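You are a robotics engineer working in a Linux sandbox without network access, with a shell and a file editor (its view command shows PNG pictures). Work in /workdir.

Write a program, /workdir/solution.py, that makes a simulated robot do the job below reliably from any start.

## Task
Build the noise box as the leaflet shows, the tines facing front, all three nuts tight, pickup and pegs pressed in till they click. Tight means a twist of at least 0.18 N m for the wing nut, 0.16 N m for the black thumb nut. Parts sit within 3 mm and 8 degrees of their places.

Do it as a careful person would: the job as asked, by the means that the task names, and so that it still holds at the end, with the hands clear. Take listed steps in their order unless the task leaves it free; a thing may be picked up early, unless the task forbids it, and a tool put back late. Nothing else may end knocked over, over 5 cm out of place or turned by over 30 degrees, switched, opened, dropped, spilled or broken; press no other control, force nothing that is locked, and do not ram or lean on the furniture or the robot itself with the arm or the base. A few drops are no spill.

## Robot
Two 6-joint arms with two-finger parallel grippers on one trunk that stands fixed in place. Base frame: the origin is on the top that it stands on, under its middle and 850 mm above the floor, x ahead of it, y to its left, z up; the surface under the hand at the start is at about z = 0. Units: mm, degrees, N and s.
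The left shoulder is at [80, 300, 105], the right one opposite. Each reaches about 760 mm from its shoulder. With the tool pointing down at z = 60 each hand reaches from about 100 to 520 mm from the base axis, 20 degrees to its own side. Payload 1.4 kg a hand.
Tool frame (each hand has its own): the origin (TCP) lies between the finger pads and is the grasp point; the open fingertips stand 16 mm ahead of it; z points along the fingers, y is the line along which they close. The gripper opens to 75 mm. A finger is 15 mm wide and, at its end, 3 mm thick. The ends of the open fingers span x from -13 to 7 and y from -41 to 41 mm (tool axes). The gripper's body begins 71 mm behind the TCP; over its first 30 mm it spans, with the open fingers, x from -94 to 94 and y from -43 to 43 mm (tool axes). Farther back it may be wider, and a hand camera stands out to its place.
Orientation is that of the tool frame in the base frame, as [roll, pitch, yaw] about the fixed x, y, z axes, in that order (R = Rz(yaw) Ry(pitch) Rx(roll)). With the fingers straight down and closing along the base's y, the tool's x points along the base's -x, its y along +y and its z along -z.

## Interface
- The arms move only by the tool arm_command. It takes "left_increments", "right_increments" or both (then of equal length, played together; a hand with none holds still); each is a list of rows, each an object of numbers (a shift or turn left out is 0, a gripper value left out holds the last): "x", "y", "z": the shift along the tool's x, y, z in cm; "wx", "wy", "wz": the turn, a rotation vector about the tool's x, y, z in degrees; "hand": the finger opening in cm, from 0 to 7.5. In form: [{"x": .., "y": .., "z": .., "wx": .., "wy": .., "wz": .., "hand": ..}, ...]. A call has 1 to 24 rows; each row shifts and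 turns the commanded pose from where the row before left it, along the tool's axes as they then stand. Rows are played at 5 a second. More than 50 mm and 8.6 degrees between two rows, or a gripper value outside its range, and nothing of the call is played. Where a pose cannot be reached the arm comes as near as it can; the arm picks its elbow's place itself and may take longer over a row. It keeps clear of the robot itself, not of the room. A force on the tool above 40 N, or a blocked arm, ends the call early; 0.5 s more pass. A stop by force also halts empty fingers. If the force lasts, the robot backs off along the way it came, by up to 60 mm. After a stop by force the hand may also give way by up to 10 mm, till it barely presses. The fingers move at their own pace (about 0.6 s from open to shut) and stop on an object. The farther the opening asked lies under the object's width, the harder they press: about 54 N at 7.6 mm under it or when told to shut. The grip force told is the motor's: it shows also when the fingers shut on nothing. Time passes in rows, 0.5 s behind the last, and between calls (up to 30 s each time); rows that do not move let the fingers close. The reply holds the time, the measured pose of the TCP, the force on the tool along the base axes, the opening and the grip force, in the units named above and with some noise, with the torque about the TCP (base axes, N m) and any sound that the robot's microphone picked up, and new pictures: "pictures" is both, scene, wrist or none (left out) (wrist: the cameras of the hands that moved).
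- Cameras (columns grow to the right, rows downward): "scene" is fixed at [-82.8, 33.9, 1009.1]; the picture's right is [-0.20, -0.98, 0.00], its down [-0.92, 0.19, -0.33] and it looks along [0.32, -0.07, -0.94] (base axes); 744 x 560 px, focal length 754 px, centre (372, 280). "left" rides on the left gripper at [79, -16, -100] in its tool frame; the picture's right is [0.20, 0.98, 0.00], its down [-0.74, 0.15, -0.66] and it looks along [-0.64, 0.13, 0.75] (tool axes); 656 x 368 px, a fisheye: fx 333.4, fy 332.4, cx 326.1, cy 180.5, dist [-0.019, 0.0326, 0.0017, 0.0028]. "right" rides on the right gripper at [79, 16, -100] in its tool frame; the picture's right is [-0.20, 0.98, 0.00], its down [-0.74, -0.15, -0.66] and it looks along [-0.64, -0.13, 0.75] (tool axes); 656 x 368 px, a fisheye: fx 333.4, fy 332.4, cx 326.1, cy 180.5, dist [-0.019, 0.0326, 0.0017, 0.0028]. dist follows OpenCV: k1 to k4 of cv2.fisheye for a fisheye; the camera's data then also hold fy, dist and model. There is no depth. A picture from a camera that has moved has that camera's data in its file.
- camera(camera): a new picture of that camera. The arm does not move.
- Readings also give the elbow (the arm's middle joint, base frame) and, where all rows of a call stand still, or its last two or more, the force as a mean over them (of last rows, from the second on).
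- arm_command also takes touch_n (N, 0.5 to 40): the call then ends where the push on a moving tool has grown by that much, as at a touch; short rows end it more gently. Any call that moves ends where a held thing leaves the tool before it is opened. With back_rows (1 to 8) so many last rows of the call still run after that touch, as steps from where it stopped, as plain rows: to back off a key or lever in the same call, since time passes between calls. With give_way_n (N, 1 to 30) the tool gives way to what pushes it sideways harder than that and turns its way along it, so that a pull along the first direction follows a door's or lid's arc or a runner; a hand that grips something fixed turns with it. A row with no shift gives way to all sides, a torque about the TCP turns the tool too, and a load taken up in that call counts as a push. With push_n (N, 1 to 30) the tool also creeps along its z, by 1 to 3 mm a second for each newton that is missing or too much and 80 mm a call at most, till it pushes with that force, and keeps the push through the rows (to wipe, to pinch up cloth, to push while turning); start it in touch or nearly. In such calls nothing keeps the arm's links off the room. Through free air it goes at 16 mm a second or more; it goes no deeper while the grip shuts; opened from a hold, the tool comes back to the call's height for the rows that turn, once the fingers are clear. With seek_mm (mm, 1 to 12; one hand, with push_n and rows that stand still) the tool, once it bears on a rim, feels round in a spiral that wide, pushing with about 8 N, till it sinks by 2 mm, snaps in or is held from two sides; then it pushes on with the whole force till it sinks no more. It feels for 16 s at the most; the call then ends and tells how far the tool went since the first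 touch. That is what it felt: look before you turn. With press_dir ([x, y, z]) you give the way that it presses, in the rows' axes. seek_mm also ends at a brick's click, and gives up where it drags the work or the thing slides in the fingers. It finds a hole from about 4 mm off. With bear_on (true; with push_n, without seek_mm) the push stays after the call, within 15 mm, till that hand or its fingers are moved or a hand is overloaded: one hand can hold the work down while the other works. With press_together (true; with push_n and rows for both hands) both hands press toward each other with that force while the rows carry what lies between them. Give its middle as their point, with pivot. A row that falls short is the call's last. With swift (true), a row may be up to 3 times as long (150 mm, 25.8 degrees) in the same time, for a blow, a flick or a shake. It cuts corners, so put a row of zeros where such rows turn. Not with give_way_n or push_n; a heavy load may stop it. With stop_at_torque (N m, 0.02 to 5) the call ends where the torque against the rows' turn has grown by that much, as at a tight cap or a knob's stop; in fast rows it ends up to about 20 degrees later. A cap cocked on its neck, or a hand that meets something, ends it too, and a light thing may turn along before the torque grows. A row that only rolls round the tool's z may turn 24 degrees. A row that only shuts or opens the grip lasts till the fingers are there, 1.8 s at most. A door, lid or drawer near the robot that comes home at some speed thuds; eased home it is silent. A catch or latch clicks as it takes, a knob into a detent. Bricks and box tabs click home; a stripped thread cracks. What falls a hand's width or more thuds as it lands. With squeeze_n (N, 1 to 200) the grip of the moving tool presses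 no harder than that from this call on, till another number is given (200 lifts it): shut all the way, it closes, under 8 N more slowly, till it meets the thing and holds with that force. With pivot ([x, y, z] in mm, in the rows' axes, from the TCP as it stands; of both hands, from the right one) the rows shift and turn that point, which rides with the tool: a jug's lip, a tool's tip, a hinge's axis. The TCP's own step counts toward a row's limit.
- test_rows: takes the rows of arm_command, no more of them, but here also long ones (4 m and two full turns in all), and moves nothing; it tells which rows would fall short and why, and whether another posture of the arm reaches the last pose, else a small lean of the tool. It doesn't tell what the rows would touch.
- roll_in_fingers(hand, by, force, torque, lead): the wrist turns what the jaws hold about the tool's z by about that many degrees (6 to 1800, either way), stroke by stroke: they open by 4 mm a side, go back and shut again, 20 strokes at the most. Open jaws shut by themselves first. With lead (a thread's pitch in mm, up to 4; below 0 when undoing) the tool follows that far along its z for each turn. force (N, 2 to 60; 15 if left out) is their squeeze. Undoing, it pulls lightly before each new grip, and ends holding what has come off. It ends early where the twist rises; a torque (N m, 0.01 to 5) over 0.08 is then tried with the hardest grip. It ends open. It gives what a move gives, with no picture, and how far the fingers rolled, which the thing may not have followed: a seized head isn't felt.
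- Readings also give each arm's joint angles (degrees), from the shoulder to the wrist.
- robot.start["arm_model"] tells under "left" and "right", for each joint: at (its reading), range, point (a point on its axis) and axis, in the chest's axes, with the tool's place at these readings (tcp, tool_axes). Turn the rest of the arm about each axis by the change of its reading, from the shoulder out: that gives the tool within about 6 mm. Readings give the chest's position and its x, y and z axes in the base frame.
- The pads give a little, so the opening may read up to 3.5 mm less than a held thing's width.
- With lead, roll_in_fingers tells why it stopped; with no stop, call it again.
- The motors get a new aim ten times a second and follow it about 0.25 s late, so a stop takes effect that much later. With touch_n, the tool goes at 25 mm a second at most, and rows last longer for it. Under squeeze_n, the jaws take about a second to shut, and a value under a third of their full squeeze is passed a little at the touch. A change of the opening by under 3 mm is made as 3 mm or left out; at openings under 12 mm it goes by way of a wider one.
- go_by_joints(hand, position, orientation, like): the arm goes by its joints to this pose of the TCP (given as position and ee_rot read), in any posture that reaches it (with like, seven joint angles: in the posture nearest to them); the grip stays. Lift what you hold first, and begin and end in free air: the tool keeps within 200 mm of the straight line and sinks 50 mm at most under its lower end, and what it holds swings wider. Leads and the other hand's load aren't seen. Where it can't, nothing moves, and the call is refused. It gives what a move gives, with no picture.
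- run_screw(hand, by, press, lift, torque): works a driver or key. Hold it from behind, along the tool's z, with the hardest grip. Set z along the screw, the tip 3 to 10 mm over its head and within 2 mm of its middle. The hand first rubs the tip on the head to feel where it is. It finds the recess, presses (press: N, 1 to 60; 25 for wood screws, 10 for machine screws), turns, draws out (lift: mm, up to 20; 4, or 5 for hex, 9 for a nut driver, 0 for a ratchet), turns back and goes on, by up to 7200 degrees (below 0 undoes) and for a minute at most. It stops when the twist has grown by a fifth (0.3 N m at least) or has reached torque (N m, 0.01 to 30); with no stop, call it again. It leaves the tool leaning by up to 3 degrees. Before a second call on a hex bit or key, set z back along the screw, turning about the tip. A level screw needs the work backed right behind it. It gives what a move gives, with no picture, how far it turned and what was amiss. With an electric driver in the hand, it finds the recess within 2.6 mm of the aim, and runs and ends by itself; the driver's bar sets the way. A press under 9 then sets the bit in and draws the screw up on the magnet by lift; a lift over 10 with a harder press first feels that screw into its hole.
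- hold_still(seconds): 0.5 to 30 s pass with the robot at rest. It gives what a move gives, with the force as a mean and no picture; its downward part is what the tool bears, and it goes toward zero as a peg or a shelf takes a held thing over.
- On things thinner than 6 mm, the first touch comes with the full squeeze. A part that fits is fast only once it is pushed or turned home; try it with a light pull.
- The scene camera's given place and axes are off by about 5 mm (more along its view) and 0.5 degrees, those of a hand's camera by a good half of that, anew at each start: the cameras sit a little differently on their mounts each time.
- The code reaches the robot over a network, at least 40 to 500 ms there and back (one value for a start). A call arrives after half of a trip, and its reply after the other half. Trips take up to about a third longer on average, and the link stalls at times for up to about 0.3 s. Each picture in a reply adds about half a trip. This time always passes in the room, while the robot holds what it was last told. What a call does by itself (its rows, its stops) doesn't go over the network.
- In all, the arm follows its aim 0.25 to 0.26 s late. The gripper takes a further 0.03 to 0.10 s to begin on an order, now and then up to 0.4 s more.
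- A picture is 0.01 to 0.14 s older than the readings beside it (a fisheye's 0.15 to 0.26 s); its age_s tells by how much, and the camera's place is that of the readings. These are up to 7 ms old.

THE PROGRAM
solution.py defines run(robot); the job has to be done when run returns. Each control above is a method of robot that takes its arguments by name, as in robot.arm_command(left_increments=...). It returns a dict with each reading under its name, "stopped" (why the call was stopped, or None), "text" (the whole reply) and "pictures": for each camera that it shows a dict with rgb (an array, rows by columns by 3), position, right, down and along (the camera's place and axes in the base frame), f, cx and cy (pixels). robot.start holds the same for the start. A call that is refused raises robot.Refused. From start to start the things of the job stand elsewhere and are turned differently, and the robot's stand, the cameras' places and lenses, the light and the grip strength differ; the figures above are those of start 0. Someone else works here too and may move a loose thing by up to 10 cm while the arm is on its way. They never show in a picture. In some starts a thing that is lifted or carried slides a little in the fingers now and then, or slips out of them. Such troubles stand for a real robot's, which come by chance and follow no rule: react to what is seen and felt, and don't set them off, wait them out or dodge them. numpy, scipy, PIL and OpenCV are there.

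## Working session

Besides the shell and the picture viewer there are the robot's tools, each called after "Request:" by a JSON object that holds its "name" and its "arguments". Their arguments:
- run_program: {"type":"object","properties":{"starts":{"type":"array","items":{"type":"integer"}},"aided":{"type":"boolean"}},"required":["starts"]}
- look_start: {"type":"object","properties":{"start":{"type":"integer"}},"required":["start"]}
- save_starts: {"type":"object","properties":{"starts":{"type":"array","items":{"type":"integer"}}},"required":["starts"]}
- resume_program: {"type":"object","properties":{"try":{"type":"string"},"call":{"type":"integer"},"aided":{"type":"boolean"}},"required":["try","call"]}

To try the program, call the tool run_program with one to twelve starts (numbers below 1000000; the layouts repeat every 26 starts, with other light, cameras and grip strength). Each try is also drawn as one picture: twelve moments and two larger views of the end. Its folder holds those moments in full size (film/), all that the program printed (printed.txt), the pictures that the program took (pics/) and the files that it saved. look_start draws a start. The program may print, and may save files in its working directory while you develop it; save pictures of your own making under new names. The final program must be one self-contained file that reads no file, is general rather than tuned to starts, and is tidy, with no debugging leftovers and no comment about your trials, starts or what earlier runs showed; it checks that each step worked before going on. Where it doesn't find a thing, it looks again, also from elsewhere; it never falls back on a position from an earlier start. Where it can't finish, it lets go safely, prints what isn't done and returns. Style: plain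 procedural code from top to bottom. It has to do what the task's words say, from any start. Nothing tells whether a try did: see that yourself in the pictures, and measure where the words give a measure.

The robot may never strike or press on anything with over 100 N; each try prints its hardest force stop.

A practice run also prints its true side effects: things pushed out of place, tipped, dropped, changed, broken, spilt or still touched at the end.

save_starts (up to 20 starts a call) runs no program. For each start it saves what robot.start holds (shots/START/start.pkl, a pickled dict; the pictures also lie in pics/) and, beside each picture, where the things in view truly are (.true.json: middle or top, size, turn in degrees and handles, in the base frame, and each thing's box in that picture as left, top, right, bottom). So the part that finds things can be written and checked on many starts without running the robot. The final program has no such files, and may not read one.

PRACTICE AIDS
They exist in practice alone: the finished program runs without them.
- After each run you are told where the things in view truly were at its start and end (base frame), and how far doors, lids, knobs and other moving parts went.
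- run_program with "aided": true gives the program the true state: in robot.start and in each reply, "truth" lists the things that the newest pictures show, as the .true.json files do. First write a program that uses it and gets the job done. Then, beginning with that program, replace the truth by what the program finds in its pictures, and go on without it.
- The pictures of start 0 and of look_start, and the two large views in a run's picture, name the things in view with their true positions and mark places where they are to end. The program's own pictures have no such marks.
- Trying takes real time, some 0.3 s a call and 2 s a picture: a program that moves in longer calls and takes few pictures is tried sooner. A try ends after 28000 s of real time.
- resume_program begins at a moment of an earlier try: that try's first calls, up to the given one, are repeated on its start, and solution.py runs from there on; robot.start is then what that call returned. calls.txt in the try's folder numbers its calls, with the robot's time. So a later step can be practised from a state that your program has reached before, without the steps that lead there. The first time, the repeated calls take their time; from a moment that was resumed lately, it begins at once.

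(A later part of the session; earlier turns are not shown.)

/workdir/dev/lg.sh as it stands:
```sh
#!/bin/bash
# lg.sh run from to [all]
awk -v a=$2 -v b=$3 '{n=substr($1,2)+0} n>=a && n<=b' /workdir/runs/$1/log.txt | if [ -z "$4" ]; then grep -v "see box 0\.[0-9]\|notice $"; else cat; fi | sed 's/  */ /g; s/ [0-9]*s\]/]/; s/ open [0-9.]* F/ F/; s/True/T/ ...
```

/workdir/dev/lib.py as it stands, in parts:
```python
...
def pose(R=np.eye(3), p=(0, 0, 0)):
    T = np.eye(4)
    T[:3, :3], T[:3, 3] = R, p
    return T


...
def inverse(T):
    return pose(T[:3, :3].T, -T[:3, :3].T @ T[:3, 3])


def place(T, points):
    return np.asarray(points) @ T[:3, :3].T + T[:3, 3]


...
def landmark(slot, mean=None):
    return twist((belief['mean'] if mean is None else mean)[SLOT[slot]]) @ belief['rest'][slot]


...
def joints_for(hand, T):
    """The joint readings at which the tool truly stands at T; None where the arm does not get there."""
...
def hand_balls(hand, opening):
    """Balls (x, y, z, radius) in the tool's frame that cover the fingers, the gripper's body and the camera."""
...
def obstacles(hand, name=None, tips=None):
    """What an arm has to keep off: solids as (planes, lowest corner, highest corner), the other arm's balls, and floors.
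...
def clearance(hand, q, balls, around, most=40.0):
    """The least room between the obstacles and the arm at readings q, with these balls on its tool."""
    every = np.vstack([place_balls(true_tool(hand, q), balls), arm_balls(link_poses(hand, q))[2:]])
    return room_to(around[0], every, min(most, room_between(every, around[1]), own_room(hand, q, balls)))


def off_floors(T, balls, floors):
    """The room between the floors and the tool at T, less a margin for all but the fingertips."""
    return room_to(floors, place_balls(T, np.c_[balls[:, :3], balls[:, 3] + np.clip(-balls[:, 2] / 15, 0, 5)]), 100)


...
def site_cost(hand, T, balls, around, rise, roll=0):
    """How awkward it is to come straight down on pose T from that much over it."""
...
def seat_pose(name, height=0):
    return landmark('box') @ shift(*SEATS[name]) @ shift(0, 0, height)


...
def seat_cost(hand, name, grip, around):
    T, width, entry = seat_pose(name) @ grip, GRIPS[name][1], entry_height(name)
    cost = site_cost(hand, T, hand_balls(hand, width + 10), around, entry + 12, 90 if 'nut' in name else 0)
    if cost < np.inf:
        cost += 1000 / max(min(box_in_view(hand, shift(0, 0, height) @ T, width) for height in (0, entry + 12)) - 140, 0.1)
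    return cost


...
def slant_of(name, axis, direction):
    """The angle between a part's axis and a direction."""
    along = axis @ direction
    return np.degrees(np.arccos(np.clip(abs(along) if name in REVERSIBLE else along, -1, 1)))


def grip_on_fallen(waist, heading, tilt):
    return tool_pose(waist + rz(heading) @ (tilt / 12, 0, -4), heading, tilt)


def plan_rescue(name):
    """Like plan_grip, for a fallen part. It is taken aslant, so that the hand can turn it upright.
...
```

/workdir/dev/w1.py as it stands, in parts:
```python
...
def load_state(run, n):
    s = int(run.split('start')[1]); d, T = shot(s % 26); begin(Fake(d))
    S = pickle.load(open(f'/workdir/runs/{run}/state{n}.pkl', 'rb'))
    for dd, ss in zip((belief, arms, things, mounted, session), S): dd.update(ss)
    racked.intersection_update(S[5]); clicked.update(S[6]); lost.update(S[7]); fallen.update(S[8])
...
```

```bash
cd /workdir/dev; ./lg.sh 034_start133 84 600 | grep -E "PLAN|RELEASE|LOCATED|TROUBLE|SOUND|STOP|notice" | head -90
```

```text
[97] notice short spring [267.2 200.2 20.1] t102 h-110 new
[100] LOCATED [274.2 199.8 11.9] t95 h-116 3
[100] PLAN short spring ('left', 'tilt -80') fallen [274.2 199.8 11.9] t95 h-116 fits False world 15 16
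[116] RELEASE ('[494.8 231.2 9.4] t91 h151', 'world 12', 'low 0')
[127] notice short spring [491.4 233.7 5.8] t78 h158 new
[130] LOCATED [492.3 232.2 4.7] t82 h155 3
[130] PLAN short spring ('left', 'tilt -79') fallen [492.3 232.2 4.7] t82 h155 fits False world 3 16
[153] RELEASE ('[494.7 230.9 8.8] t89 h150', 'world 10', 'low 0')
[164] notice short spring [493.2 240.7 8.5] t90 h152 new
[168] LOCATED [493.8 241.0 7.8] t93 h151 4
[168] PLAN short spring ('left', 'tilt -90') fallen [493.8 241.0 7.8] t93 h151 fits False world 3 16
[183] RELEASE ('[494.7 230.9 9.2] t91 h150', 'world 2', 'low 1')
[194] notice short spring [491.6 233.9 5.8] t78 h158 new
[197] LOCATED [492.3 232.6 5.2] t82 h155 3
[197] PLAN short spring ('left', 'tilt -79') fallen [492.3 232.6 5.2] t82 h155 fits False world 3 16
[213] RELEASE ('[494.7 230.9 9.2] t91 h150', 'world 10', 'low 0')
[223] notice short spring [490.6 233.8 8.5] t90 h153 new
[226] LOCATED [490.5 232.3 7.5] t90 h151 3
[226] PLAN short spring ('left', 'tilt -87') fallen [490.5 232.3 7.5] t90 h151 fits False world 3 16
[244] RELEASE ('[494.6 230.7 9.0] t90 h150', 'world 2', 'low 0')
[251] TROUBLE the short spring does not come upright
[266] notice short spring [490.8 232.1 5.8] t78 h151 new
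[269] LOCATED [492.0 231.4 4.4] t81 h151 3
[269] PLAN short spring ('left', 'tilt -72') fallen [492.0 231.4 4.4] t81 h151 fits False world 9 16
[292] RELEASE ('[494.6 230.8 9.0] t90 h150', 'world 18', 'low 0')
[304] notice short spring [493.7 233.1 8.5] t90 h150 new
[307] LOCATED [494.0 232.1 7.1] t90 h149 3
[307] PLAN short spring ('left', 'tilt -81') fallen [494.0 232.1 7.1] t90 h149 fits False world 9 16
[325] RELEASE ('[494.6 230.8 9.3] t91 h150', 'world 10', 'low 1')
[335] notice short spring [493.7 232.0 8.5] t90 h151 new
[338] LOCATED [494.0 231.1 7.3] t90 h150 3
[338] PLAN short spring ('left', 'tilt -75') fallen [494.0 231.1 7.3] t90 h150 fits False world 15 16
[355] RELEASE ('[494.8 231.1 9.1] t90 h151', 'world 16', 'low 0')
[366] notice short spring [492.6 231.2 8.5] t90 h152 new
[369] LOCATED [492.9 230.9 6.3] t86 h152 3
[369] PLAN short spring ('left', 'tilt -71') fallen [492.9 230.9 6.3] t86 h152 fits False world 15 16
[374] notice leaflet [480.5 -66.2 0] t0 h-107 moved 8
[388] RELEASE ('[494.7 230.9 9.4] t91 h150', 'world 20', 'low 0')
[399] notice short spring [488.9 232.8 5.8] t78 h159 new
[402] LOCATED [489.7 231.0 4.6] t82 h155 3
[402] PLAN short spring ('left', 'tilt -73') fallen [489.7 231.0 4.6] t82 h155 fits False world 9 16
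[418] RELEASE ('[494.5 230.5 8.8] t89 h149', 'world 16', 'low 0')
[425] TROUBLE the short spring does not come upright
[440] notice short spring [491.4 233.1 8.5] t90 h152 new
[443] LOCATED [491.9 232.6 5.6] t85 h153 3
[443] PLAN short spring ('left', 'tilt -58') fallen [491.9 232.6 5.6] t85 h153 fits False world 27 16
[459] RELEASE ('[494.6 230.8 8.8] t89 h150', 'world 30', 'low 1')
[469] notice short spring [492.1 234.5 5.8] t78 h157 new
[472] LOCATED [492.4 232.8 5.3] t82 h154 3
[472] PLAN short spring ('left', 'tilt -55') fallen [492.4 232.8 5.3] t82 h154 fits False world 27 16
[490] RELEASE ('[494.6 230.8 8.9] t90 h150', 'world 34', 'low 0')
[500] notice short spring [489.5 231.3 8.5] t90 h152 new
[503] LOCATED [489.9 230.5 7.3] t90 h151 3
[503] PLAN short spring ('left', 'tilt -63') fallen [489.9 230.5 7.3] t90 h151 fits False world 27 16
[521] RELEASE ('[494.7 230.9 8.9] t89 h150', 'world 26', 'low 0')
[531] notice short spring [489.8 235.7 5.8] t78 h158 new
[534] LOCATED [490.2 234.1 5.4] t82 h154 3
[534] PLAN short spring ('left', 'tilt -55') fallen [490.2 234.1 5.4] t82 h154 fits False world 27 16
[558] RELEASE ('[494.7 230.9 9.0] t90 h150', 'world 34', 'low 0')
[568] notice short spring [495.0 233.2 5.8] t78 h157 new
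[571] LOCATED [495.3 231.8 5.6] t82 h154 3
[571] PLAN short spring ('left', 'tilt -55') fallen [495.3 231.8 5.6] t82 h154 fits False world 27 16
[588] RELEASE ('[494.7 230.9 9.0] t90 h150', 'world 34', 'low 0')
[594] TROUBLE the short spring does not come upright
```

```bash
cd /workdir; cat src/d_vision.py src/e_belief.py
```

```text
# ---------------------------------------------------------------- fitting shapes to pictures

# A tint is log(red / green), log(blue / green) and log brightness. Colours are ranges of tints less that of the table.
GREY = np.array([-0.08, 0.02, 4.67])
COLOURS = {
    'brass': ((0.1, -3, -2), (0.4, -0.5, 2)), 'orange': ((0.42, -3, -2), (0.8, -0.4, 2)),
    'red': ((0.55, -0.36, -2), (3, 0.2, 2)), 'yellow': ((0.05, -3, -0.6), (0.4, -0.9, 2)),
    'green': ((-3, -1, -2), (-0.25, 0.1, 2)), 'blue': ((-3, 0.25, -2), (-0.1, 3, 2)),
    'walnut': ((0.15, -0.38, -3), (0.45, -0.05, -0.3)), 'wood': ((0.08, -0.6, -0.7), (0.38, -0.17, 2)),
    'black': ((-0.13, -0.15, -5), (0.13, 0.15, -0.55)), 'white': ((-0.1, -0.17, 0.22), (0.12, 0.1, 5)),
}


def prepare(picture):
    """Adds a smoothed image, its tints and a field of edge directions (by the doubled angle) to a picture."""
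    image = cv2.GaussianBlur(np.asarray(picture['rgb'], np.float32), (0, 0), 0.6)
    gx, gy = cv2.Sobel(image, -1, 1, 0, scale=0.125), cv2.Sobel(image, -1, 0, 1, scale=0.125)
    xx, yy, xy = (gx * gx).sum(-1), (gy * gy).sum(-1), (gx * gy).sum(-1)
    power = np.sqrt(xx + yy + 1e-3)
    field = np.dstack([xx - yy, 2 * xy]) / (power * (power + 5))[..., None]
    tints = cv2.transform(np.log(image + 8), np.array([[1, -1, 0], [0, -1, 1], [1 / 3, 1 / 3, 1 / 3]]))
    return dict(picture, image=image, field=field, tints=tints, paints={})


def paint(picture, colours):
    """How surely each pixel has one of these colours, from 0 to 1."""
    if colours not in picture['paints']:
        tints = picture['tints'] - picture['table']
        inside = [(np.minimum(tints - low, high - tints) / (0.08, 0.1, 0.25)).min(-1) for low, high in map(COLOURS.get, colours)]
        picture['paints'][colours] = np.clip(np.max(inside, 0) + 0.5, 0, 1).astype(np.float32)
    return picture['paints'][colours]


def in_frame(picture, pixels):
    return ((pixels > 3) & (pixels < np.array(np.shape(picture['rgb'])[1::-1]) - 4)).all(1)


def hidden(solids, eye, points, grow):
    """Which points lie behind one of the solids (each given by its planes), as seen from the eye."""
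    behind = np.zeros(len(points), bool)
    for planes in solids:
        start = planes[:, :3] @ eye + planes[:, 3] - grow
        change = (points - eye) @ planes[:, :3].T
        crossing = -start / np.where(np.abs(change) < 1e-9, 1e-9, change)
        enter = np.where(change < 0, crossing, 0).max(1)
        leave = np.where(change >= 0, crossing, 1).min(1)
        behind |= np.maximum(enter, 0) < np.minimum(leave, 1)
    return behind


def outline(picture, shape, X, blockers=(), spacing=3.0):
    """The edge points of a shape at pose X (camera frame) that should show, with their normals in the picture.

    Blockers are (shape, pose) pairs that may stand in the way. The normals of the rim point outward."""
    eye = inverse(X)[:3, 3]
    sight = eye - shape['points']
    front_a, front_b = (shape['face_a'] * sight).sum(1) > 0, (shape['face_b'] * sight).sum(1) > 0
    seen = length(np.cross(shape['steps'], sight)) / length(sight) ** 2 * picture['f']
    k = np.flatnonzero(((front_a != front_b) | (front_a & shape['crease'])) & (shape['rank'] < seen / spacing))
    pixels = project(picture, place(X, shape['points'][k]))
    whole, k = k, k[in_frame(picture, pixels)]
    framed, k = len(k), k[~hidden(shape['planes'], eye, shape['points'][k], -0.08)]
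    in_front = len(k)
    short = shape['points'] + 5 * sight / length(sight)[:, None]
    for other, Y in blockers:
        k = k[~hidden(other['planes'], inverse(Y)[:3, 3], place(inverse(Y) @ X, short[k]), 1.0)]
    points, steps = shape['points'][k], shape['steps'][k]
    outward = np.cross(steps, sight[k])
    outward *= np.where((outward * (shape['face_a'][k] + shape['face_b'][k])).sum(1) < 0, -1, 1)[:, None]
    pixels = project(picture, place(X, points))
    along = project(picture, place(X, points + 0.1 * steps)) - pixels
    normals = along[:, ::-1] * (1, -1) / (length(along)[:, None] + 1e-12)
    aside = project(picture, place(X, points + 0.1 * outward / length(outward)[:, None])) - pixels
    normals *= np.where((normals * aside).sum(1) < 0, -1, 1)[:, None]
    rim = front_a[k] != front_b[k]
    return {'points': points, 'pixels': pixels, 'normals': normals, 'rim': rim, 'painted': rim & shape['painted'][k],
            'shown': framed / max(len(whole), 1) * len(k) / max(in_front, 1)}


def agreement(field, pixels, normals):
    """How well the picture's edges at these pixels run across these normals, from -1 to 1."""
    found = sample(field, pixels)
    x, y = normals[..., 0], normals[..., 1]
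    return found[..., 0] * (x * x - y * y) + found[..., 1] * 2 * x * y


def contrast(mask, pixels, edge, width):
    """How much more of a mask lies just inside the rim of an outline at these pixels than just outside it."""
    rim, normals = pixels[:, edge['painted']], width * edge['normals'][edge['painted']]
    return (sample(mask, rim - normals) - sample(mask, rim + normals)).mean(1) if len(normals) else np.zeros(len(pixels))


def scan(picture, shape, starts, axes, span, blockers=(), mask=None):
    """Tries the shape on a grid of shifts along two axes, around each of some poses; gives the best pose."""
    scale = picture['f'] / length(starts[0][:3, 3])
    step = max(1.5 / scale, span / 9)
    field = cv2.GaussianBlur(picture['field'], (0, 0), 0.4 * step * scale)
    mask = None if mask is None else cv2.GaussianBlur(mask, (0, 0), 0.5 * step * scale)
    steps = np.arange(-int(span / step), int(span / step) + 1) * step
    grid = np.array(list(itertools.product(steps, steps))) @ axes
    best, best_pose = -np.inf, starts[0]
    for X in starts:
        edge = outline(picture, shape, X, blockers)
        edge = {key: edge[key][::1 + len(edge['points']) // 200] for key in ('points', 'normals', 'painted')}
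        if len(edge['points']) >= 8:
            pixels = project(picture, (place(X, edge['points']) + grid[:, None]).astype(np.float32))
            scores = agreement(field, pixels, edge['normals']).mean(1) - 0.01 * length(grid) / (span + step)
            if mask is not None:
                scores += 0.5 * contrast(mask, pixels, edge, max(2, step * scale))
            if scores.max() > best:
                best, best_pose = scores.max(), shift(*grid[scores.argmax()]) @ X
    return best_pose


def nearest_edges(picture, pixels, normals, reach):
    """For each point, how far along its normal the likeliest edge lies, and how clear that edge is."""
    offsets = np.arange(-reach - 1.5, reach + 1.6, 0.5)
    line = pixels[:, None] + offsets[:, None] * normals[:, None]
    aside = (normals[:, ::-1] * (1, -1))[:, None]
    profile = sum(sample(picture['image'], line + k * aside) for k in (-1, 0, 1)) / 3
    slope = length(profile[:, 4:] - profile[:, :-4])
    before, middle, after = slope[:, :-2], slope[:, 1:-1], slope[:, 2:]
    clear = middle / (middle + 12) * (agreement(picture['field'], line[:, 3:-3], normals[:, None]) > 0.1)
    clear *= (middle >= before) & (middle > after)
    rows = np.arange(len(pixels))
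    k = (clear * np.exp(-0.7 * (offsets[3:-3] / reach) ** 2)).argmax(1)
    a, b, c = before[rows, k], middle[rows, k], after[rows, k]
    return offsets[3:-3][k] + 0.25 * np.clip((a - c) / np.minimum(a - 2 * b + c, -1e-3), -2, 2), clear[rows, k]


def fit(picture, shape, X, doubt, blockers=(), reaches=(6, 4, 2.5, 2)):
    """Moves a shape onto the picture's edges, as far as the covariance of its pose (in its own frame) allows.

    Gives the pose, what the picture alone tells about it (an information matrix), and the share of its edges found."""
    prior = np.linalg.inv(block_diag(doubt, 0.25 ** 2))
    v, start = np.zeros(7), X
    for reach in reaches:
        edge = outline(picture, shape, X, blockers)
        points, pixels, normals = edge['points'], edge['pixels'], edge['normals']
        if len(points) < 12:
            return {'pose': X, 'information': np.zeros((6, 6)), 'share': 0.0, 'edge': dict(edge, found=np.zeros(len(points), bool))}
        offsets, clear = nearest_edges(picture, pixels, normals, reach)
        push = np.stack([((project(picture, place(X, points + 0.01 * e)) - pixels) * normals).sum(1) / 0.01
                         for e in np.eye(3)], 1)
        J = np.c_[push, np.radians(np.cross(points, push)), edge['rim']]
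        offsets += J[:, :6] @ v[:6]
        for width in np.maximum(reach / np.array([1.5, 2.5, 4]), 0.6):
            weights = (clear > 0.3) * clear / (1 + ((offsets - J @ v) / width) ** 2) ** 2 / width ** 2
            information = J.T @ (J * weights[:, None])
            v = np.linalg.solve(information + prior, J.T @ (weights * offsets))
        X = start @ twist(v)
    found = (clear > 0.3) & (np.abs(offsets - J @ v) < 1)
    information = information[:6, :6] - np.outer(information[6, :6], information[6, :6]) / (information + prior)[6, 6]
    return {'pose': X, 'information': information, 'share': found.mean(), 'edge': dict(edge, found=found)}


# ---------------------------------------------------------------- where the hands truly are

# The belief is a Kalman filter. For each arm it holds the joints' offsets, their give under gravity, the camera's
# seat, the lean of the arm's base and a passing error of each joint; then the poses of the box and of one part.
ARM_MEAN = np.r_[np.zeros(6), 0.07, 0.07, 1.0, 1.0, np.zeros(14)]
PASSING = np.array([0.06, 0.05, 0.06, 0.08, 0.08, 0.08])
ARM_SPREAD = np.r_[np.full(6, 2.0), 0.1, 0.1, 1.0, 1.0, 2.5, 2.5, 5, 0.35, 0.35, 0.35, 0.5, 0.5, PASSING]
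SLOT = {'left': np.arange(24), 'right': np.arange(24, 48), 'box': np.arange(48, 54), 'part': np.arange(54, 60)}
BACKLASH = np.array([0.14, 0, 0, 0.03, 0.04, 0.02])

belief = {}
arms = {}
session = {}


def true_tool(hand, q=None, mean=None):
    """The tool's true pose at the joint readings q (by default the present ones)."""
    x = (belief['mean'] if mean is None else mean)[SLOT[hand]]
    q = arms[hand]['q'] if q is None else q
    give = np.r_[0, x[6:10], 0] * gravity_torques(hand, q)
    base = shift(60, 300 * SIDE[hand], 0)
    lean = base @ pose(rx(x[16]) @ ry(x[17])) @ inverse(base)
    return lean @ link_poses(hand, q + x[:6] + give + x[18:24] + arms[hand]['slack'])[-1]


def camera_seat(hand, mean=None):
    return arms[hand]['seat'] @ twist((belief['mean'] if mean is None else mean)[SLOT[hand]][10:16])


def true_camera(hand, mean=None):
    return true_tool(hand, None, mean) @ camera_seat(hand, mean)


def landmark(slot, mean=None):
    return twist((belief['mean'] if mean is None else mean)[SLOT[slot]]) @ belief['rest'][slot]


def set_landmark(slot, T, spread):
    """Starts a landmark afresh at pose T."""
    k = SLOT[slot]
    belief['mean'][k], belief['rest'][slot] = np.r_[T[:2, 3], np.zeros(4)], shift(-T[0, 3], -T[1, 3], 0) @ T
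    belief['cov'][k, :], belief['cov'][:, k] = 0, 0
    belief['cov'][k, k] = np.square(spread)


def slopes(predict, mean, indices):
    """A predicted pose, and how it changes (in its own frame) with the belief."""
    X, H = predict(mean), np.zeros((6, len(mean)))
    for k in indices:
        H[:, k] = untwist(inverse(X) @ predict(mean + 0.01 * (np.arange(len(mean)) == k))) / 0.01
    return X, H


def learn(predict, indices, found):
    """Corrects the belief with a pose that was found in a picture."""
    prior, mean = np.linalg.inv(belief['cov']), belief['mean']
    for _ in range(3):
        X, H = slopes(predict, mean, indices)
        pull = H.T @ found['information']
        cov = np.linalg.inv(prior + pull @ H)
        mean = mean + cov @ (pull @ untwist(inverse(X) @ found['pose']) + prior @ (belief['mean'] - mean))
    belief.update(mean=mean, cov=(cov + cov.T) / 2)


def joints_for(hand, T):
    """The joint readings at which the tool truly stands at T; None where the arm does not get there."""
    aim = T
    for _ in range(3):
        q = solve_joints(hand, aim)
        if q is None:
            return None
        aim = aim @ inverse(true_tool(hand, q)) @ T
    return q if (q > JOINT_LOW + 3).all() and (q < JOINT_HIGH - 3).all() else None


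def read_joints(hand, reply):
    T = pose(Rotation.from_euler('xyz', reply[hand + '_ee_rot'], degrees=True).as_matrix(), reply[hand + '_position'])
    q = np.array(reply[hand + '_joint angles'], float)[[0, 1, 3, 4, 5, 6]]
    links = link_poses(hand, q)
    weights = np.repeat([0.3, 0.9], 3)
    J = jacobian(hand, links, links[6, :3, 3]) * weights[:, None]
    return q + np.linalg.solve(J.T @ J + np.eye(6), J.T @ (gap(links[6], T) * weights)), T


def note(reply):
    """Takes over the readings of a reply."""
    for hand, arm in arms.items():
        q = read_joints(hand, reply)[0]
        moved = q - arm['q']
        arm.update(q=q, opening=reply[hand + '_opening'], slack=np.clip(arm['slack'] - moved, -BACKLASH, BACKLASH))
        keep, k = np.exp(-length(moved) / 20), SLOT[hand][18:]
        belief['mean'][k] *= keep
        belief['cov'][k, :] *= keep
        belief['cov'][:, k] *= keep
        belief['cov'][k, k] += (1 - keep ** 2) * PASSING ** 2
    session['reply'] = reply
    session['clicks'] += bool(re.search('heard:.*(snap|click)', reply.get('text', '')))
    return reply


def given_pose(picture):
    U, _, V = np.linalg.svd(np.array([picture['right'], picture['down'], picture['along']], float).T)
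    return pose(U @ V, picture['position'])


def begin(robot):
    session.update(robot=robot, clicks=0, tried=[], scene=given_pose(robot.start['pictures']['scene']))
    belief.update(mean=np.r_[ARM_MEAN, ARM_MEAN, np.zeros(12)], rest={},
                  cov=np.diag(np.r_[ARM_SPREAD, ARM_SPREAD, np.ones(12)] ** 2))
    for hand in SIDE:
        q, T = read_joints(hand, robot.start)
        arms[hand] = {'q': q, 'aim': q, 'slack': np.zeros(6), 'stick': np.zeros((2, 6)), 'load': None,
                      'seat': inverse(T) @ given_pose(robot.start['pictures'][hand])}
    note(robot.start)
```

```bash
cd /workdir/dev; ls ../runs/034_start133/*.pkl; cat tru.py | head -40; cat w6.py | head -40
```

```text
../runs/034_start133/fits.pkl
../runs/034_start133/rec.pkl
../runs/034_start133/state247.pkl
../runs/034_start133/state761.pkl
../runs/034_start133/state886.pkl
from lib import *
import lib, pickle, json
np.set_printoptions(precision=2, suppress=True, linewidth=200)
TN = {'walnut bridge': 'bridge', 'tine comb': 'comb', 'orange pickup': 'pickup', 'long black sleeve': 'black sleeve', 'short white sleeve': 'white sleeve', 'black thumb nut': 'thumb nut', 'large bell': 'large bell', 'small bell': 'small bell',
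      'red tone peg': 'red peg', 'yellow tone peg': 'yellow peg', 'green tone peg': 'green peg', 'blue tone peg': 'blue peg', 'short spring peg': 'short spring', 'long spring peg': 'long spring'}
HOLE = {'red peg': 0, 'green peg': 1, 'blue peg': 2, 'short spring': 3, 'long spring': 4, 'yellow peg': 5}
def true_things(truth):
    out = {}; wings = []
    for t in truth:
        T = pose(rz(t['yaw']), t['centre'][:2] + [t['foot_top_z'][0]])
        if t['name'] == 'noise box body': out['box'] = shift(0, 0, BOX_TOP) @ T
        elif t['name'] == 'wing nut': wings.append(T)
        elif t['name'] == 'wooden peg rack': pass
        elif t['name'] in TN: out[TN[t['name']]] = T @ shift(0, 24, 0) if t['name'] == 'tine comb' else T
    for n, T in zip(('left wing nut', 'right wing nut'), sorted(wings, key=lambda T: -T[1, 3])): out[n] = T
    return out
def add_stand(out):
    have = [n for n in HOLE if n in out]
    A = np.array([STAND_HOLES[n] for n in have], float); B = np.array([out[n][:2, 3] for n in have]); a, b = A - A.mean(0), B - B.mean(0)
    yaw = np.degrees(np.arctan2((a[:, 0] * b[:, 1] - a[:, 1] * b[:, 0]).sum(), (a * b).sum())); R = rz(yaw)
    S = pose(R, np.r_[B.mean(0) - R[:2, :2] @ A.mean(0), 0]); out['stand'] = S
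    err = max(length(place(S, (*STAND_HOLES[n], 6))[:2] - out[n][:2, 3]) for n in have)
    for n in HOLE: out.setdefault(n, S @ shift(*STAND_HOLES[n], 6))
    return err
def shot(s):
    d = pickle.load(open(f'/workdir/shots/{s}/start.pkl', 'rb')); tr = []
    for c in ('scene', 'left', 'right'):
        for t in json.load(open(f'/workdir/shots/{s}/pics/000_{c}.true.json'))['things']:
            if not any(u['name'] == t['name'] and u['centre'] == t['centre'] for u in tr): tr.append(t)
    return d, true_things(tr)
class Fake:
    def __init__(s, d): s.start = d
from w1 import *
load_state(sys.argv[1], int(sys.argv[2])); name = sys.argv[3]; hand = sys.argv[4]
print(things[name][:3, 3].round(), landmark('box')[:3, 3].round())
tips = place(grip_on(name, 0, 0), TIPS[:3, 3]); around = obstacles(hand, name, place(things[name], tips)); wide = hand_balls(hand, min(GRIPS[name][1] + 22, 75)); rise = head_room(name, grip_on(name, 0, 0)) + 3
for h in range(0, 360, 15):
    out = []
    for tilt in (-32, -24, -16, -8, 0, 8, 16):
        T = things[name] @ grip_on(name, h, tilt); path = [joints_for(hand, shift(0, 0, z) @ T) for z in (-4, 0, rise / 2, rise)]
        if any(q is None for q in path): out.append('      --      '); continue
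        own = min(own_room(hand, q, wide) for q in path[1:]); o = lib.own_room; lib.own_room = lambda *a: 99
        wall = min(clearance(hand, q, wide, (around[0][-5:], around[1]), 30) for q in path[1:]); rest = min(clearance(hand, q, wide, (around[0][:-5], around[1]), 30) for q in path[1:]); lib.own_room = o
        out.append('%4.0f:%3.0f%3.0f%3.0f' % (path[1][5], own, wall, rest))
    if any(':' in x for x in out): print('%3d' % h, '|'.join(out))
```

```bash
cd /workdir/dev; cat w1.py | head -20; cat > w7.py <<'EOF'
from w1 import *
load_state('034_start133', 247)
for name in ('short spring','red peg','long spring','blue peg'):
  for hand in SIDE:
    for height, width in WAISTS[name]:
        at_seat = obstacles(hand, name, place(seat_pose(name), (0, 0, height)))
        out=[]
        for tilt in (-51,-45,-39,-33,-27,27,33,39,45,51):
            T = pose(ry(90), (300,0,8)); waist = place(T,(0,0,height))
            best=None
            for heading in (0,180):
                tool = grip_on_fallen(waist, heading, tilt); slant = slant_of(name, T[:3,2], -tool[:3,2])
                if 35<slant<70:
                    grip = inverse(T)@tool
                    c=[seat_cost(hand,name,pose(rz(turn))@grip,at_seat) for turn in range(0,360,15)]
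                    fl=max(off_floors(seat_pose(name)@pose(rz(turn))@grip, hand_balls(hand,26), at_seat[2]) for turn in range(0,360,15))
                    out.append('%d/%d: %.0f fl%.0f'%(tilt,slant,min(c),fl))
        print(name,hand,height,' | '.join(out))
print(landmark('box')[:3,3], list(mounted))
EOF
OMP_NUM_THREADS=1 python3 w7.py
```

```text
# why is there no grip: w1.py RUN state name [x y z yaw]
from tru import *
import sys, glob
def load_state(run, n):
    s = int(run.split('start')[1]); d, T = shot(s % 26); begin(Fake(d))
    S = pickle.load(open(f'/workdir/runs/{run}/state{n}.pkl', 'rb'))
    for dd, ss in zip((belief, arms, things, mounted, session), S): dd.update(ss)
    racked.intersection_update(S[5]); clicked.update(S[6]); lost.update(S[7]); fallen.update(S[8])
if __name__ == '__main__':
    run, n, name = sys.argv[1], int(sys.argv[2]), sys.argv[3]
    load_state(run, n)
    if len(sys.argv) > 4:
        x, y, z, yaw = map(float, sys.argv[4:8]); things[name] = pose(rz(yaw), (x, y, z))
    print('part', things[name][:3, 3].round(), yaw_of(things[name]), 'leaflet', things['leaflet'][:3, 3].round(), yaw_of(things['leaflet']), 'box', landmark('box')[:3, 3].round())
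    for hand in SIDE:
        tips = place(grip_on(name, 0, 0), TIPS[:3, 3])
        at_pick, at_seat = (obstacles(hand, name, place(T, tips)) for T in (things[name], seat_pose(name)))
        wide = hand_balls(hand, min(GRIPS[name][1] + 22, 75)); rise = head_room(name, grip_on(name, 0, 0)) + 3
        for h in (0, 180) if name in PERIODS else range(0, 360, 30):
            out = []
short spring left 50 -51/39: 13 fl30 | -45/45: 12 fl30 | -39/50: 12 fl30 | -33/57: 13 fl30 | -27/63: 18 fl30 | 27/63: inf fl16 | 33/56: inf fl23 | 39/51: inf fl26 | 45/45: 135 fl30 | 51/38: 41 fl30
short spring left 34 -51/39: 12 fl14 | -45/45: 12 fl14 | -39/50: 12 fl14 | -33/57: 14 fl14 | -27/63: 17 fl14 | 27/63: inf fl0 | 33/56: inf fl9 | 39/51: inf fl12 | 45/45: inf fl14 | 51/38: inf fl14
short spring left 18 -51/39: inf fl-2 | -45/45: inf fl-2 | -39/50: inf fl-2 | -33/57: inf fl-2 | -27/63: inf fl-2 | 27/63: inf fl-8 | 33/56: inf fl-4 | 39/51: inf fl-2 | 45/45: inf fl-2 | 51/38: inf fl-2
short spring right 50 -51/39: 11 fl30 | -45/45: 11 fl30 | -39/50: 11 fl30 | -33/57: 12 fl30 | -27/63: 12 fl30 | 27/63: 11 fl16 | 33/56: 12 fl23 | 39/51: 12 fl26 | 45/45: 12 fl30 | 51/38: 13 fl30
short spring right 34 -51/39: 10 fl14 | -45/45: 10 fl14 | -39/50: 10 fl14 | -33/57: 10 fl14 | -27/63: 10 fl14 | 27/63: inf fl0 | 33/56: 11 fl9 | 39/51: 11 fl12 | 45/45: 11 fl14 | 51/38: 14 fl14
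short spring right 18 -51/39: inf fl-2 | -45/45: inf fl-2 | -39/50: inf fl-2 | -33/57: inf fl-2 | -27/63: inf fl-2 | 27/63: inf fl-8 | 33/56: inf fl-4 | 39/51: inf fl-2 | 45/45: inf fl-2 | 51/38: inf fl-2
red peg left 49 -51/39: 12 fl29 | -45/45: 13 fl29 | -39/50: 15 fl29 | -33/57: 18 fl29 | -27/63: 21 fl29 | 27/63: 14 fl20 | 33/56: 12 fl23 | 39/51: 12 fl26 | 45/45: 14 fl29 | 51/38: 15 fl29
red peg left 17 -51/39: inf fl-3 | -45/45: inf fl-3 | -39/50: inf fl-3 | -33/57: inf fl-3 | -27/63: inf fl-3 | 27/63: inf fl-7 | 33/56: inf fl-4 | 39/51: inf fl-3 | 45/45: inf fl-3 | 51/38: inf fl-3
red peg right 49 -51/39: 28 fl29 | -45/45: 27 fl29 | -39/50: 27 fl29 | -33/57: 27 fl29 | -27/63: inf fl29 | 27/63: inf fl20 | 33/56: inf fl23 | 39/51: inf fl26 | 45/45: 24 fl29 | 51/38: 24 fl29
red peg right 17 -51/39: inf fl-3 | -45/45: inf fl-3 | -39/50: inf fl-3 | -33/57: inf fl-3 | -27/63: inf fl-3 | 27/63: inf fl-7 | 33/56: inf fl-4 | 39/51: inf fl-3 | 45/45: inf fl-3 | 51/38: inf fl-3
long spring left 78 -51/39: 18 fl58 | -45/45: 19 fl58 | -39/50: 19 fl58 | -33/57: 22 fl58 | -27/63: 23 fl58 | 27/63: 20 fl42 | 33/56: 18 fl51 | 39/51: 17 fl56 | 45/45: 17 fl58 | 51/38: 18 fl58
long spring left 62 -51/39: 15 fl42 | -45/45: 16 fl42 | -39/50: 16 fl42 | -33/57: 17 fl42 | -27/63: 22 fl42 | 27/63: 18 fl28 | 33/56: 17 fl36 | 39/51: 16 fl40 | 45/45: 16 fl42 | 51/38: 17 fl42
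long spring left 46 -51/39: 14 fl26 | -45/45: 15 fl26 | -39/50: 17 fl26 | -33/57: 17 fl26 | -27/63: 20 fl26 | 27/63: inf fl15 | 33/56: inf fl20 | 39/51: 16 fl24 | 45/45: 16 fl26 | 51/38: 17 fl26
long spring left 30 -51/39: 14 fl10 | -45/45: 16 fl10 | -39/50: 16 fl10 | -33/57: 16 fl10 | -27/63: 21 fl10 | 27/63: inf fl2 | 33/56: inf fl5 | 39/51: inf fl9 | 45/45: 15 fl10 | 51/38: 16 fl10
long spring right 78 -51/39: 13 fl58 | -45/45: 13 fl58 | -39/50: 14 fl58 | -33/57: 15 fl58 | -27/63: 20 fl58 | 27/63: 11 fl42 | 33/56: 11 fl51 | 39/51: 12 fl56 | 45/45: 15 fl58 | 51/38: 16 fl58
long spring right 62 -51/39: 11 fl42 | -45/45: 11 fl42 | -39/50: 12 fl42 | -33/57: 13 fl42 | -27/63: 14 fl42 | 27/63: 11 fl28 | 33/56: 11 fl36 | 39/51: 12 fl40 | 45/45: 15 fl42 | 51/38: 16 fl42
long spring right 46 -51/39: 10 fl26 | -45/45: 11 fl26 | -39/50: 11 fl26 | -33/57: 11 fl26 | -27/63: 11 fl26 | 27/63: 11 fl15 | 33/56: 11 fl20 | 39/51: 12 fl24 | 45/45: 13 fl26 | 51/38: 16 fl26
long spring right 30 -51/39: 10 fl10 | -45/45: 10 fl10 | -39/50: 10 fl10 | -33/57: 10 fl10 | -27/63: 10 fl10 | 27/63: 11 fl2 | 33/56: 11 fl5 | 39/51: 12 fl9 | 45/45: 12 fl10 | 51/38: 15 fl10
blue peg left 97 -51/39: 21 fl61 | -45/45: 27 fl61 | -39/50: 57 fl61 | -33/57: 10008 fl56 | -27/63: 10008 fl53 | 27/63: 20 fl48 | 33/56: 13 fl51 | 39/51: 13 fl59 | 45/45: 14 fl59 | 51/38: 15 fl59
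blue peg left 17 -51/39: inf fl-3 | -45/45: inf fl-3 | -39/50: inf fl-3 | -33/57: inf fl-3 | -27/63: inf fl-3 | 27/63: inf fl-7 | 33/56: inf fl-5 | 39/51: inf fl-3 | 45/45: inf fl-3 | 51/38: inf fl-3
blue peg right 97 -51/39: 16 fl61 | -45/45: 20 fl61 | -39/50: 27 fl61 | -33/57: 176 fl56 | -27/63: 10008 fl51 | 27/63: 13 fl48 | 33/56: 13 fl51 | 39/51: 13 fl59 | 45/45: 13 fl59 | 51/38: 15 fl59
blue peg right 17 -51/39: inf fl-3 | -45/45: inf fl-3 | -39/50: inf fl-3 | -33/57: inf fl-3 | -27/63: inf fl-3 | 27/63: inf fl-7 | 33/56: inf fl-5 | 39/51: inf fl-3 | 45/45: inf fl-3 | 51/38: inf fl-3
[241.68  -3.27  43.  ] ['yellow peg']
```

```bash
cd /workdir/dev; cat > w8.py <<'EOF'
from w1 import *
load_state('034_start133', 247)
name='short spring'
for p,t,h in (((492.3,232.2,4.7),82,155),((493.8,241,7.8),93,151),((274.2,199.8,11.9),95,-116)):
  things[name]=T=pose(rz(h)@ry(t),p); print(p)
  for hand in ('left',):
    for height,width in WAISTS[name][:2]:
        waist=place(T,(0,0,height)); around=obstacles(hand,name,waist-(0,0,4))
        for heading in (h,h+180):
            out=[]
            for tilt in range(-51,52,6):
                tool=grip_on_fallen(waist,heading,tilt); slant=slant_of(name,T[:3,2],-tool[:3,2])
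                if slant<70:
                    b=hand_balls(hand,34)
                    q=joints_for(hand,tool)
                    out.append('%d/%d: %.0f fl%.1f %s'%(tilt,slant,site_cost(hand,tool,b,around,30),off_floors(tool,b,around[2]), q is not None and '%.0f'%clearance(hand,q,b,around)))
            print(height,waist.round(1),heading,' | '.join(out))
print({k:v[:3,3].round() for k,v in things.items()})
EOF
OMP_NUM_THREADS=1 python3 w8.py
```

```text
(492.3, 232.2, 4.7)
50 [447.4 253.1  11.7] 155 -51/31: inf fl-7.0 False | -45/37: inf fl6.0 False | -39/42: inf fl7.8 False | -33/48: inf fl7.7 False | -27/55: inf fl7.6 False | -21/61: inf fl7.6 False | -15/67: inf fl7.6 False
50 [447.4 253.1  11.7] 335 15/66: 8 fl7.5 24 | 21/61: 9 fl7.5 18 | 27/54: 12 fl7.5 13 | 33/48: 15 fl7.5 10 | 39/43: 19 fl7.5 8 | 45/36: 46 fl7.6 3 | 51/30: inf fl1.4 -12
34 [461.8 246.4   9.4] 155 -51/31: inf fl-9.2 False | -45/37: inf fl3.8 False | -39/42: inf fl5.6 False | -33/48: inf fl5.5 False | -27/55: inf fl5.4 False | -21/61: inf fl5.4 False | -15/67: inf fl5.4 False
34 [461.8 246.4   9.4] 335 15/66: 8 fl5.3 37 | 21/61: 8 fl5.2 29 | 27/54: 8 fl5.2 23 | 33/48: 9 fl5.2 19 | 39/43: 10 fl5.3 16 | 45/36: 51 fl5.4 3 | 51/30: inf fl-0.8 -6
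(493.8, 241, 7.8)
50 [450.1 265.2   5.2] 151 -51/42: inf fl-13.5 False | -45/48: inf fl-0.5 False | -39/53: inf fl1.3 False | -33/59: inf fl1.2 False | -27/66: inf fl1.2 False
50 [450.1 265.2   5.2] 331 27/65: 10 fl1.0 16 | 33/59: 11 fl1.0 13 | 39/54: 16 fl1.1 10 | 45/47: 18 fl1.2 8 | 51/41: inf fl-5.1 7
34 [464.1 257.5   6. ] 151 -51/42: inf fl-12.6 False | -45/48: inf fl0.4 False | -39/53: inf fl2.1 False | -33/59: inf fl2.1 False | -27/66: inf fl2.0 False
34 [464.1 257.5   6. ] 331 27/65: 8 fl1.8 20 | 33/59: 10 fl1.8 16 | 39/54: 10 fl1.9 17 | 45/47: 17 fl2.0 9 | 51/41: inf fl-4.2 4
(274.2, 199.8, 11.9)
50 [252.4 155.    7.5] -116 -51/44: inf fl-11.1 -27 | -45/50: inf fl1.9 -23 | -39/55: inf fl3.7 -23 | -33/62: inf fl3.6 -12 | -27/68: inf fl3.5 -16
50 [252.4 155.    7.5] 64 27/68: inf fl3.3 -2 | 33/61: inf fl3.4 False | 39/56: inf fl3.4 False | 45/50: inf fl3.5 False | 51/43: inf fl-2.7 False
34 [259.4 169.4   8.9] -116 -51/44: inf fl-9.7 -25 | -45/50: inf fl3.3 -23 | -39/55: inf fl5.1 -22 | -33/62: inf fl5.0 -10 | -27/68: inf fl4.9 -7
34 [259.4 169.4   8.9] 64 27/68: 105 fl4.7 1 | 33/61: inf fl4.8 -1 | 39/56: inf fl4.8 False | 45/50: inf fl4.9 False | 51/43: inf fl-1.3 False
{'leaflet': array([483., -59.,  -0.]), 'stand': array([249., 246.,   0.]), 'green peg': array([207., 221.,   6.]), 'long spring': array([292., 270.,   6.]), 'blue peg': array([248., 268.,   6.]), 'red peg': array([204., 265.,   6.]), 'bridge': array([ 408., -273.,   -0.]), 'comb': array([438., 121.,  -0.]), 'left wing nut': array([407., -72.,   0.]), 'pickup': array([ 413., -153.,   -0.]), 'thumb nut': array([ 366., -174.,   -0.]), 'large bell': array([ 220., -322.,    0.]), 'white sleeve': array([ 231., -253.,   -0.]), 'short spring': array([274., 200.,  12.])}
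```

```bash
cd /workdir/dev; cat > w8.py <<'EOF'
from w1 import *
load_state('034_start133', 247)
name='short spring'
for p,t,h in (((492.3,232.2,4.7),82,155),((493.8,241,7.8),93,151),((274.2,199.8,11.9),95,-116)):
  things[name]=T=pose(rz(h)@ry(t),p); print(p)
  r=plan_rescue(name); print(r['hand'],r['fits'], np.degrees(np.arcsin(-(T@r['grip'])[2,0])))
  hand='left'
  for height,width in WAISTS[name][:2]:
    waist=place(T,(0,0,height))
    at_seat = obstacles(hand, name, place(seat_pose(name), (0, 0, height)))
    for tilt in (21,27,33,39,45):
      tool=grip_on_fallen(waist,h+180,tilt); grip=inverse(T)@tool
      print(height,tilt,[round(seat_cost(hand, name, pose(rz(turn)) @ grip, at_seat),0) for turn in range(0, 360, 15)])
print(session['tried'])
EOF
OMP_NUM_THREADS=1 python3 w8.py
```

```text
(492.3, 232.2, 4.7)
left False 2.999999999999997
50 21 [inf, inf, inf, inf, inf, inf, inf, inf, inf, inf, inf, inf, inf, inf, inf, inf, inf, inf, inf, inf, inf, inf, inf, inf]
50 27 [inf, inf, inf, inf, inf, inf, inf, inf, inf, inf, inf, inf, inf, inf, inf, inf, inf, inf, inf, inf, inf, inf, inf, inf]
50 33 [inf, inf, inf, inf, inf, inf, inf, inf, inf, inf, inf, inf, inf, inf, inf, inf, inf, inf, inf, inf, inf, inf, inf, inf]
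50 39 [inf, inf, inf, inf, inf, inf, inf, inf, inf, inf, inf, inf, inf, inf, inf, inf, inf, inf, inf, inf, inf, inf, inf, inf]
50 45 [inf, inf, inf, inf, inf, inf, inf, inf, inf, inf, inf, inf, inf, inf, inf, inf, inf, inf, inf, inf, inf, inf, np.float64(31.0), inf]
34 21 [inf, inf, inf, inf, inf, inf, inf, inf, inf, inf, inf, inf, inf, inf, inf, inf, inf, inf, inf, inf, inf, inf, inf, inf]
34 27 [inf, inf, inf, inf, inf, inf, inf, inf, inf, inf, inf, inf, inf, inf, inf, inf, inf, inf, inf, inf, inf, inf, inf, inf]
34 33 [inf, inf, inf, inf, inf, inf, inf, inf, inf, inf, inf, inf, inf, inf, inf, inf, inf, inf, inf, inf, inf, inf, inf, inf]
34 39 [inf, inf, inf, inf, inf, inf, inf, inf, inf, inf, inf, inf, inf, inf, inf, inf, inf, inf, inf, inf, inf, inf, inf, inf]
34 45 [inf, inf, inf, inf, inf, inf, inf, inf, inf, inf, inf, inf, inf, inf, inf, inf, inf, inf, inf, inf, inf, inf, inf, inf]
(493.8, 241, 7.8)
left False 2.9999999999999982
50 21 [inf, inf, inf, inf, inf, inf, inf, inf, inf, inf, inf, inf, inf, inf, inf, inf, inf, inf, inf, inf, inf, inf, inf, inf]
50 27 [inf, inf, inf, inf, inf, inf, inf, inf, inf, inf, inf, inf, inf, inf, inf, inf, inf, inf, inf, inf, inf, inf, inf, inf]
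50 33 [inf, inf, inf, inf, inf, inf, inf, inf, inf, inf, inf, inf, inf, inf, inf, inf, inf, inf, inf, inf, inf, inf, inf, inf]
50 39 [inf, inf, inf, inf, inf, inf, inf, inf, inf, inf, inf, inf, inf, inf, inf, inf, inf, inf, inf, inf, inf, inf, inf, inf]
50 45 [inf, inf, inf, inf, inf, inf, inf, inf, inf, inf, inf, inf, inf, inf, inf, inf, inf, inf, inf, inf, inf, inf, inf, inf]
34 21 [inf, inf, inf, inf, inf, inf, inf, inf, inf, inf, inf, inf, inf, inf, inf, inf, inf, inf, inf, inf, inf, inf, inf, inf]
34 27 [inf, inf, inf, inf, inf, inf, inf, inf, inf, inf, inf, inf, inf, inf, inf, inf, inf, inf, inf, inf, inf, inf, inf, inf]
34 33 [inf, inf, inf, inf, inf, inf, inf, inf, inf, inf, inf, inf, inf, inf, inf, inf, inf, inf, inf, inf, inf, inf, inf, inf]
34 39 [inf, inf, inf, inf, inf, inf, inf, inf, inf, inf, inf, inf, inf, inf, inf, inf, inf, inf, inf, inf, inf, inf, inf, inf]
34 45 [inf, inf, inf, inf, inf, inf, inf, inf, inf, inf, inf, inf, inf, inf, inf, inf, inf, inf, inf, inf, inf, inf, inf, inf]
(274.2, 199.8, 11.9)
left False 15.000000000000014
50 21 [inf, inf, inf, inf, inf, inf, inf, inf, inf, inf, inf, inf, inf, inf, inf, inf, inf, inf, inf, inf, inf, inf, inf, inf]
50 27 [inf, inf, inf, inf, inf, inf, inf, inf, inf, inf, inf, inf, inf, inf, inf, inf, inf, inf, inf, inf, inf, inf, inf, inf]
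50 33 [inf, inf, inf, inf, inf, inf, inf, inf, inf, inf, inf, inf, inf, inf, inf, inf, inf, inf, inf, inf, inf, inf, inf, inf]
50 39 [inf, inf, inf, inf, inf, inf, inf, inf, inf, inf, inf, inf, inf, inf, inf, inf, inf, inf, inf, inf, inf, inf, inf, inf]
50 45 [inf, inf, inf, inf, inf, inf, inf, inf, inf, inf, inf, inf, inf, inf, inf, inf, inf, inf, inf, inf, inf, inf, inf, inf]
34 21 [inf, inf, inf, inf, inf, inf, inf, inf, inf, inf, inf, inf, inf, inf, inf, inf, inf, inf, inf, inf, inf, inf, inf, inf]
34 27 [inf, inf, inf, inf, inf, inf, inf, inf, inf, inf, inf, inf, inf, inf, inf, inf, inf, inf, inf, inf, inf, inf, inf, inf]
34 33 [inf, inf, inf, inf, inf, inf, inf, inf, inf, inf, inf, inf, inf, inf, inf, inf, inf, inf, inf, inf, inf, inf, inf, inf]
34 39 [inf, inf, inf, inf, inf, inf, inf, inf, inf, inf, inf, inf, inf, inf, inf, inf, inf, inf, inf, inf, inf, inf, inf, inf]
34 45 [inf, inf, inf, inf, inf, inf, inf, inf, inf, inf, inf, inf, inf, inf, inf, inf, inf, inf, inf, inf, inf, inf, inf, inf]
[]
```

```bash
cd /workdir/dev; cat sub.py; ./lg.sh 034_start133 598 730 | head -70
```

```text
def sub(f, *pairs):
    f = path(f); s = open(f).read()
    for a, b in zip(pairs[::2], pairs[1::2]):
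        assert a in s, (f, a); s = s.replace(a, b)
    open(f, 'w').write(s)
def swap(f, name, text):
    """replace a whole top-level function"""
    import re
    f = path(f); s = open(f).read(); m = re.search(rf'^def {name}\(.*?(?=^\S|\Z)', s, re.S | re.M); assert m, name
    end = re.search(r'^\S', s[m.start() + 4:][s[m.start() + 4:].index('\n'):], re.M)
    stop = m.start() + 4 + s[m.start() + 4:].index('\n') + end.start() if end else len(s)
    open(f, 'w').write(s[:m.start()] + (text.strip('\n') + '\n\n\n' if text.strip() else '') + s[stop:])
def path(f): return f if "." in f else f"/workdir/src/{f}.py"
[598] STATE 761 after short spring
[600] travel right T [313.9 -262.1 160.7]
[601] notice small bell [304.9 -276.6 20.0] t180 h5 new
[601] PLAN small bell ('right', 'tilt -51') fallen [304.9 -276.6 20.0] t180 h5 fits False world 51 44
[604] travel right T [297.7 -273.4 82.7]
[605] notice bridge [404.5 -270.2 0] t0 h112 moved 7
[605] see small bell 0.9 0.89/1.16 84 [-0.3 -0.6 1.0 -1.7 0.9 -1.3]
[607] see small bell 0.9 0.93/1.41 123 [2.6 1.1 -0.3 -0.9 0.4 2.6]
[607] settle T 0 [0.6 -0.6 0.3 0.3 -0.4 -1.0]
[608] glide T [0.5 -0.5 -0.1 -0.1 0 0.1]
[609] see small bell 0.9 0.93/1.53 122 [0.7 0.3 0.3 -0.3 0.5 1.0]
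[615] settle False 6 [-0.3 0.9 0.4 0.3 -0.2 -0.2]
[616] see small bell 0.8 0.80/1.53 107 [0.9 0.9 0.1 -0.3 0.3 0.1]
[618] load T 0.87/1.56 109 [0.1 -0.1 -0.2 -0.4 0.3 0] rel [170.8 137.8 -61.4 137.2 -115.1 0.6] F [0.7 -1.0 -0.3]
[619] glide T [0.8 0.5 -0.1 0.1 -0.1 0]
[620] load T 0.84/1.49 106 [0.1 0.1 0 0 0 0] rel [171.4 136.9 -37.5 137.2 -115.1 0.8] F [1.0 1.3 -0.6]
[620] RELEASE ('[285.9 -274.7 52.8] t64 h-30', 'world -64', 'low 33')
[623] travel right T [276.1 -271.1 88.2]
[624] see box 1.0 0.99/1.95 76 [-1.4 -0.6 1.7 -0.5 0.5 0]
[625] glide T [1.2 0.3 0.7 0.3 -0.3 0]
[625] settle T 0 [1.2 0.4 -1.2 0.3 -0.3 0]
[626] dip 10.0 T
[631] travel right T [242.9 -264.7 161.6]
[633] notice bridge [408.4 -276.0 0] t0 h-169 moved 7; small bell [338.8 -296.0 0] t0 h-168 new
[633] PLAN small bell ('right', 'tilt 8')
[636] travel right T [338.6 -295.8 72.1]
[637] notice small bell [331.3 -291.5 20.0] t180 h-2 moved 22
[637] PLAN small bell ('right', 'tilt -51') fallen [331.3 -291.5 20.0] t180 h-2 fits False world 51 44
[640] travel right T [324.4 -288.3 83.6]
[641] notice leaflet [1519.8 277.7 0] t0 h164 moved 1087
[641] see small bell 0.9 0.92/1.18 90 [0.4 -0.6 0.5 -1.7 0.5 -1.5]
[643] see small bell 0.9 0.89/1.33 116 [1.0 0.9 -0.1 -0.4 0.6 -1.4]
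[643] settle T 0 [0.6 0.5 1.1 0.2 -0.2 -0.1]
[644] glide T [0.9 0.7 -0.6 0.2 -0.5 -0.1]
[645] see small bell 1.0 0.96/1.49 130 [0.6 0.5 0.2 -0.1 0.5 0.2]
[647] settle T 2 [0.7 0.3 0 -0.2 -0.4 0.2]
[648] see small bell 0.9 0.89/1.53 116 [1.6 1.4 0.1 -0.2 0.4 -1.2]
[650] settle T 2 [0.7 0.4 -0.4 0 -0.4 0.3]
[651] see small bell 0.9 0.93/1.54 122 [1.8 1.4 0 -0.2 0.2 -1.2]
[653] load T 0.92/1.52 113 [0.1 -0.1 -0.2 -0.4 0.1 0] rel [184.0 167.4 -61.1 138.1 -114.1 0] F [-0.5 -0.2 0.6]
[654] glide T [1.7 0.4 0.6 0.1 -0.3 0]
[655] load T 0.89/1.51 109 [0.1 0.1 0 0 -0.1 0] rel [184.7 165.7 -37.9 138.0 -114.1 0.4] F [0.6 0.2 -0.5]
[655] RELEASE ('[465.1 -306.5 69.6] t57 h-60', 'world -72', 'low 51')
[657] travel right T [460.1 -298.4 103.5]
[659] glide T [1.5 0.7 1.5 -0.2 -0.3 0.2]
[659] settle T 0 [1.5 0.7 -0.4 -0.2 -0.3 0.2]
[660] dip 10.0 T
[665] travel right T [449.4 -302.2 108.6]
[667] notice small bell [451.8 -291.9 0] t0 h178 new
[667] PLAN small bell ('right', 'tilt 8')
[670] travel right T [450.5 -295.2 72.1]
[671] see small bell 1.0 0.97/1.88 168 [0.1 0 -0.3 0.2 0.1 0]
[673] see small bell 1.0 0.97/1.85 172 [0.2 -0.3 -0.3 0.2 0.1 0]
[673] settle T 0 [-0.1 -0.2 -1.2 -0.1 0.3 0]
[674] glide T [0.6 -0.2 -16.9 -0.1 0.6 -0.2]
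[675] see small bell 1.0 0.97/1.84 179 [0.9 -0.2 -1.2 0.3 0.1 0]
[681] settle False 6 [-2.0 -1.3 -16.4 -0.6 2.3 -0.4]
[682] see small bell 1.0 0.96/1.82 175 [0.1 -0.2 -0.4 0.2 0.1 0]
[688] settle False 6 [-1.6 -0.9 -17.1 -0.7 1.7 -0.4]
[689] see small bell 1.0 0.96/1.83 174 [0.5 0 -0.7 0.2 0.1 0]
[695] settle False 6 [-1.0 -0.9 -17.5 -0.7 1.4 -0.4]
[695] TROUBLE the fingers do not get round the small bell
[699] travel right T [284.0 -310.1 351.3]
[699] PLAN small bell ('right', 'tilt 0')
[701] travel right T [451.0 -292.0 72.5]
[702] see small bell 0.9 0.94/1.84 166 [0.1 -0.2 -0.5 0.2 0 0]
[704] see small bell 0.9 0.94/1.82 184 [0.3 -0.3 -0.2 0.2 0.2 0]
[704] settle T 0 [0.7 -1.0 -0.2 -0.1 -0.2 0.2]
[705] glide T [-0.7 -0.9 -2.1 -0.1 0 0.2]
[706] see small bell 1.0 0.97/1.83 198 [0.1 0 -0.1 0.2 0.1 0]
```

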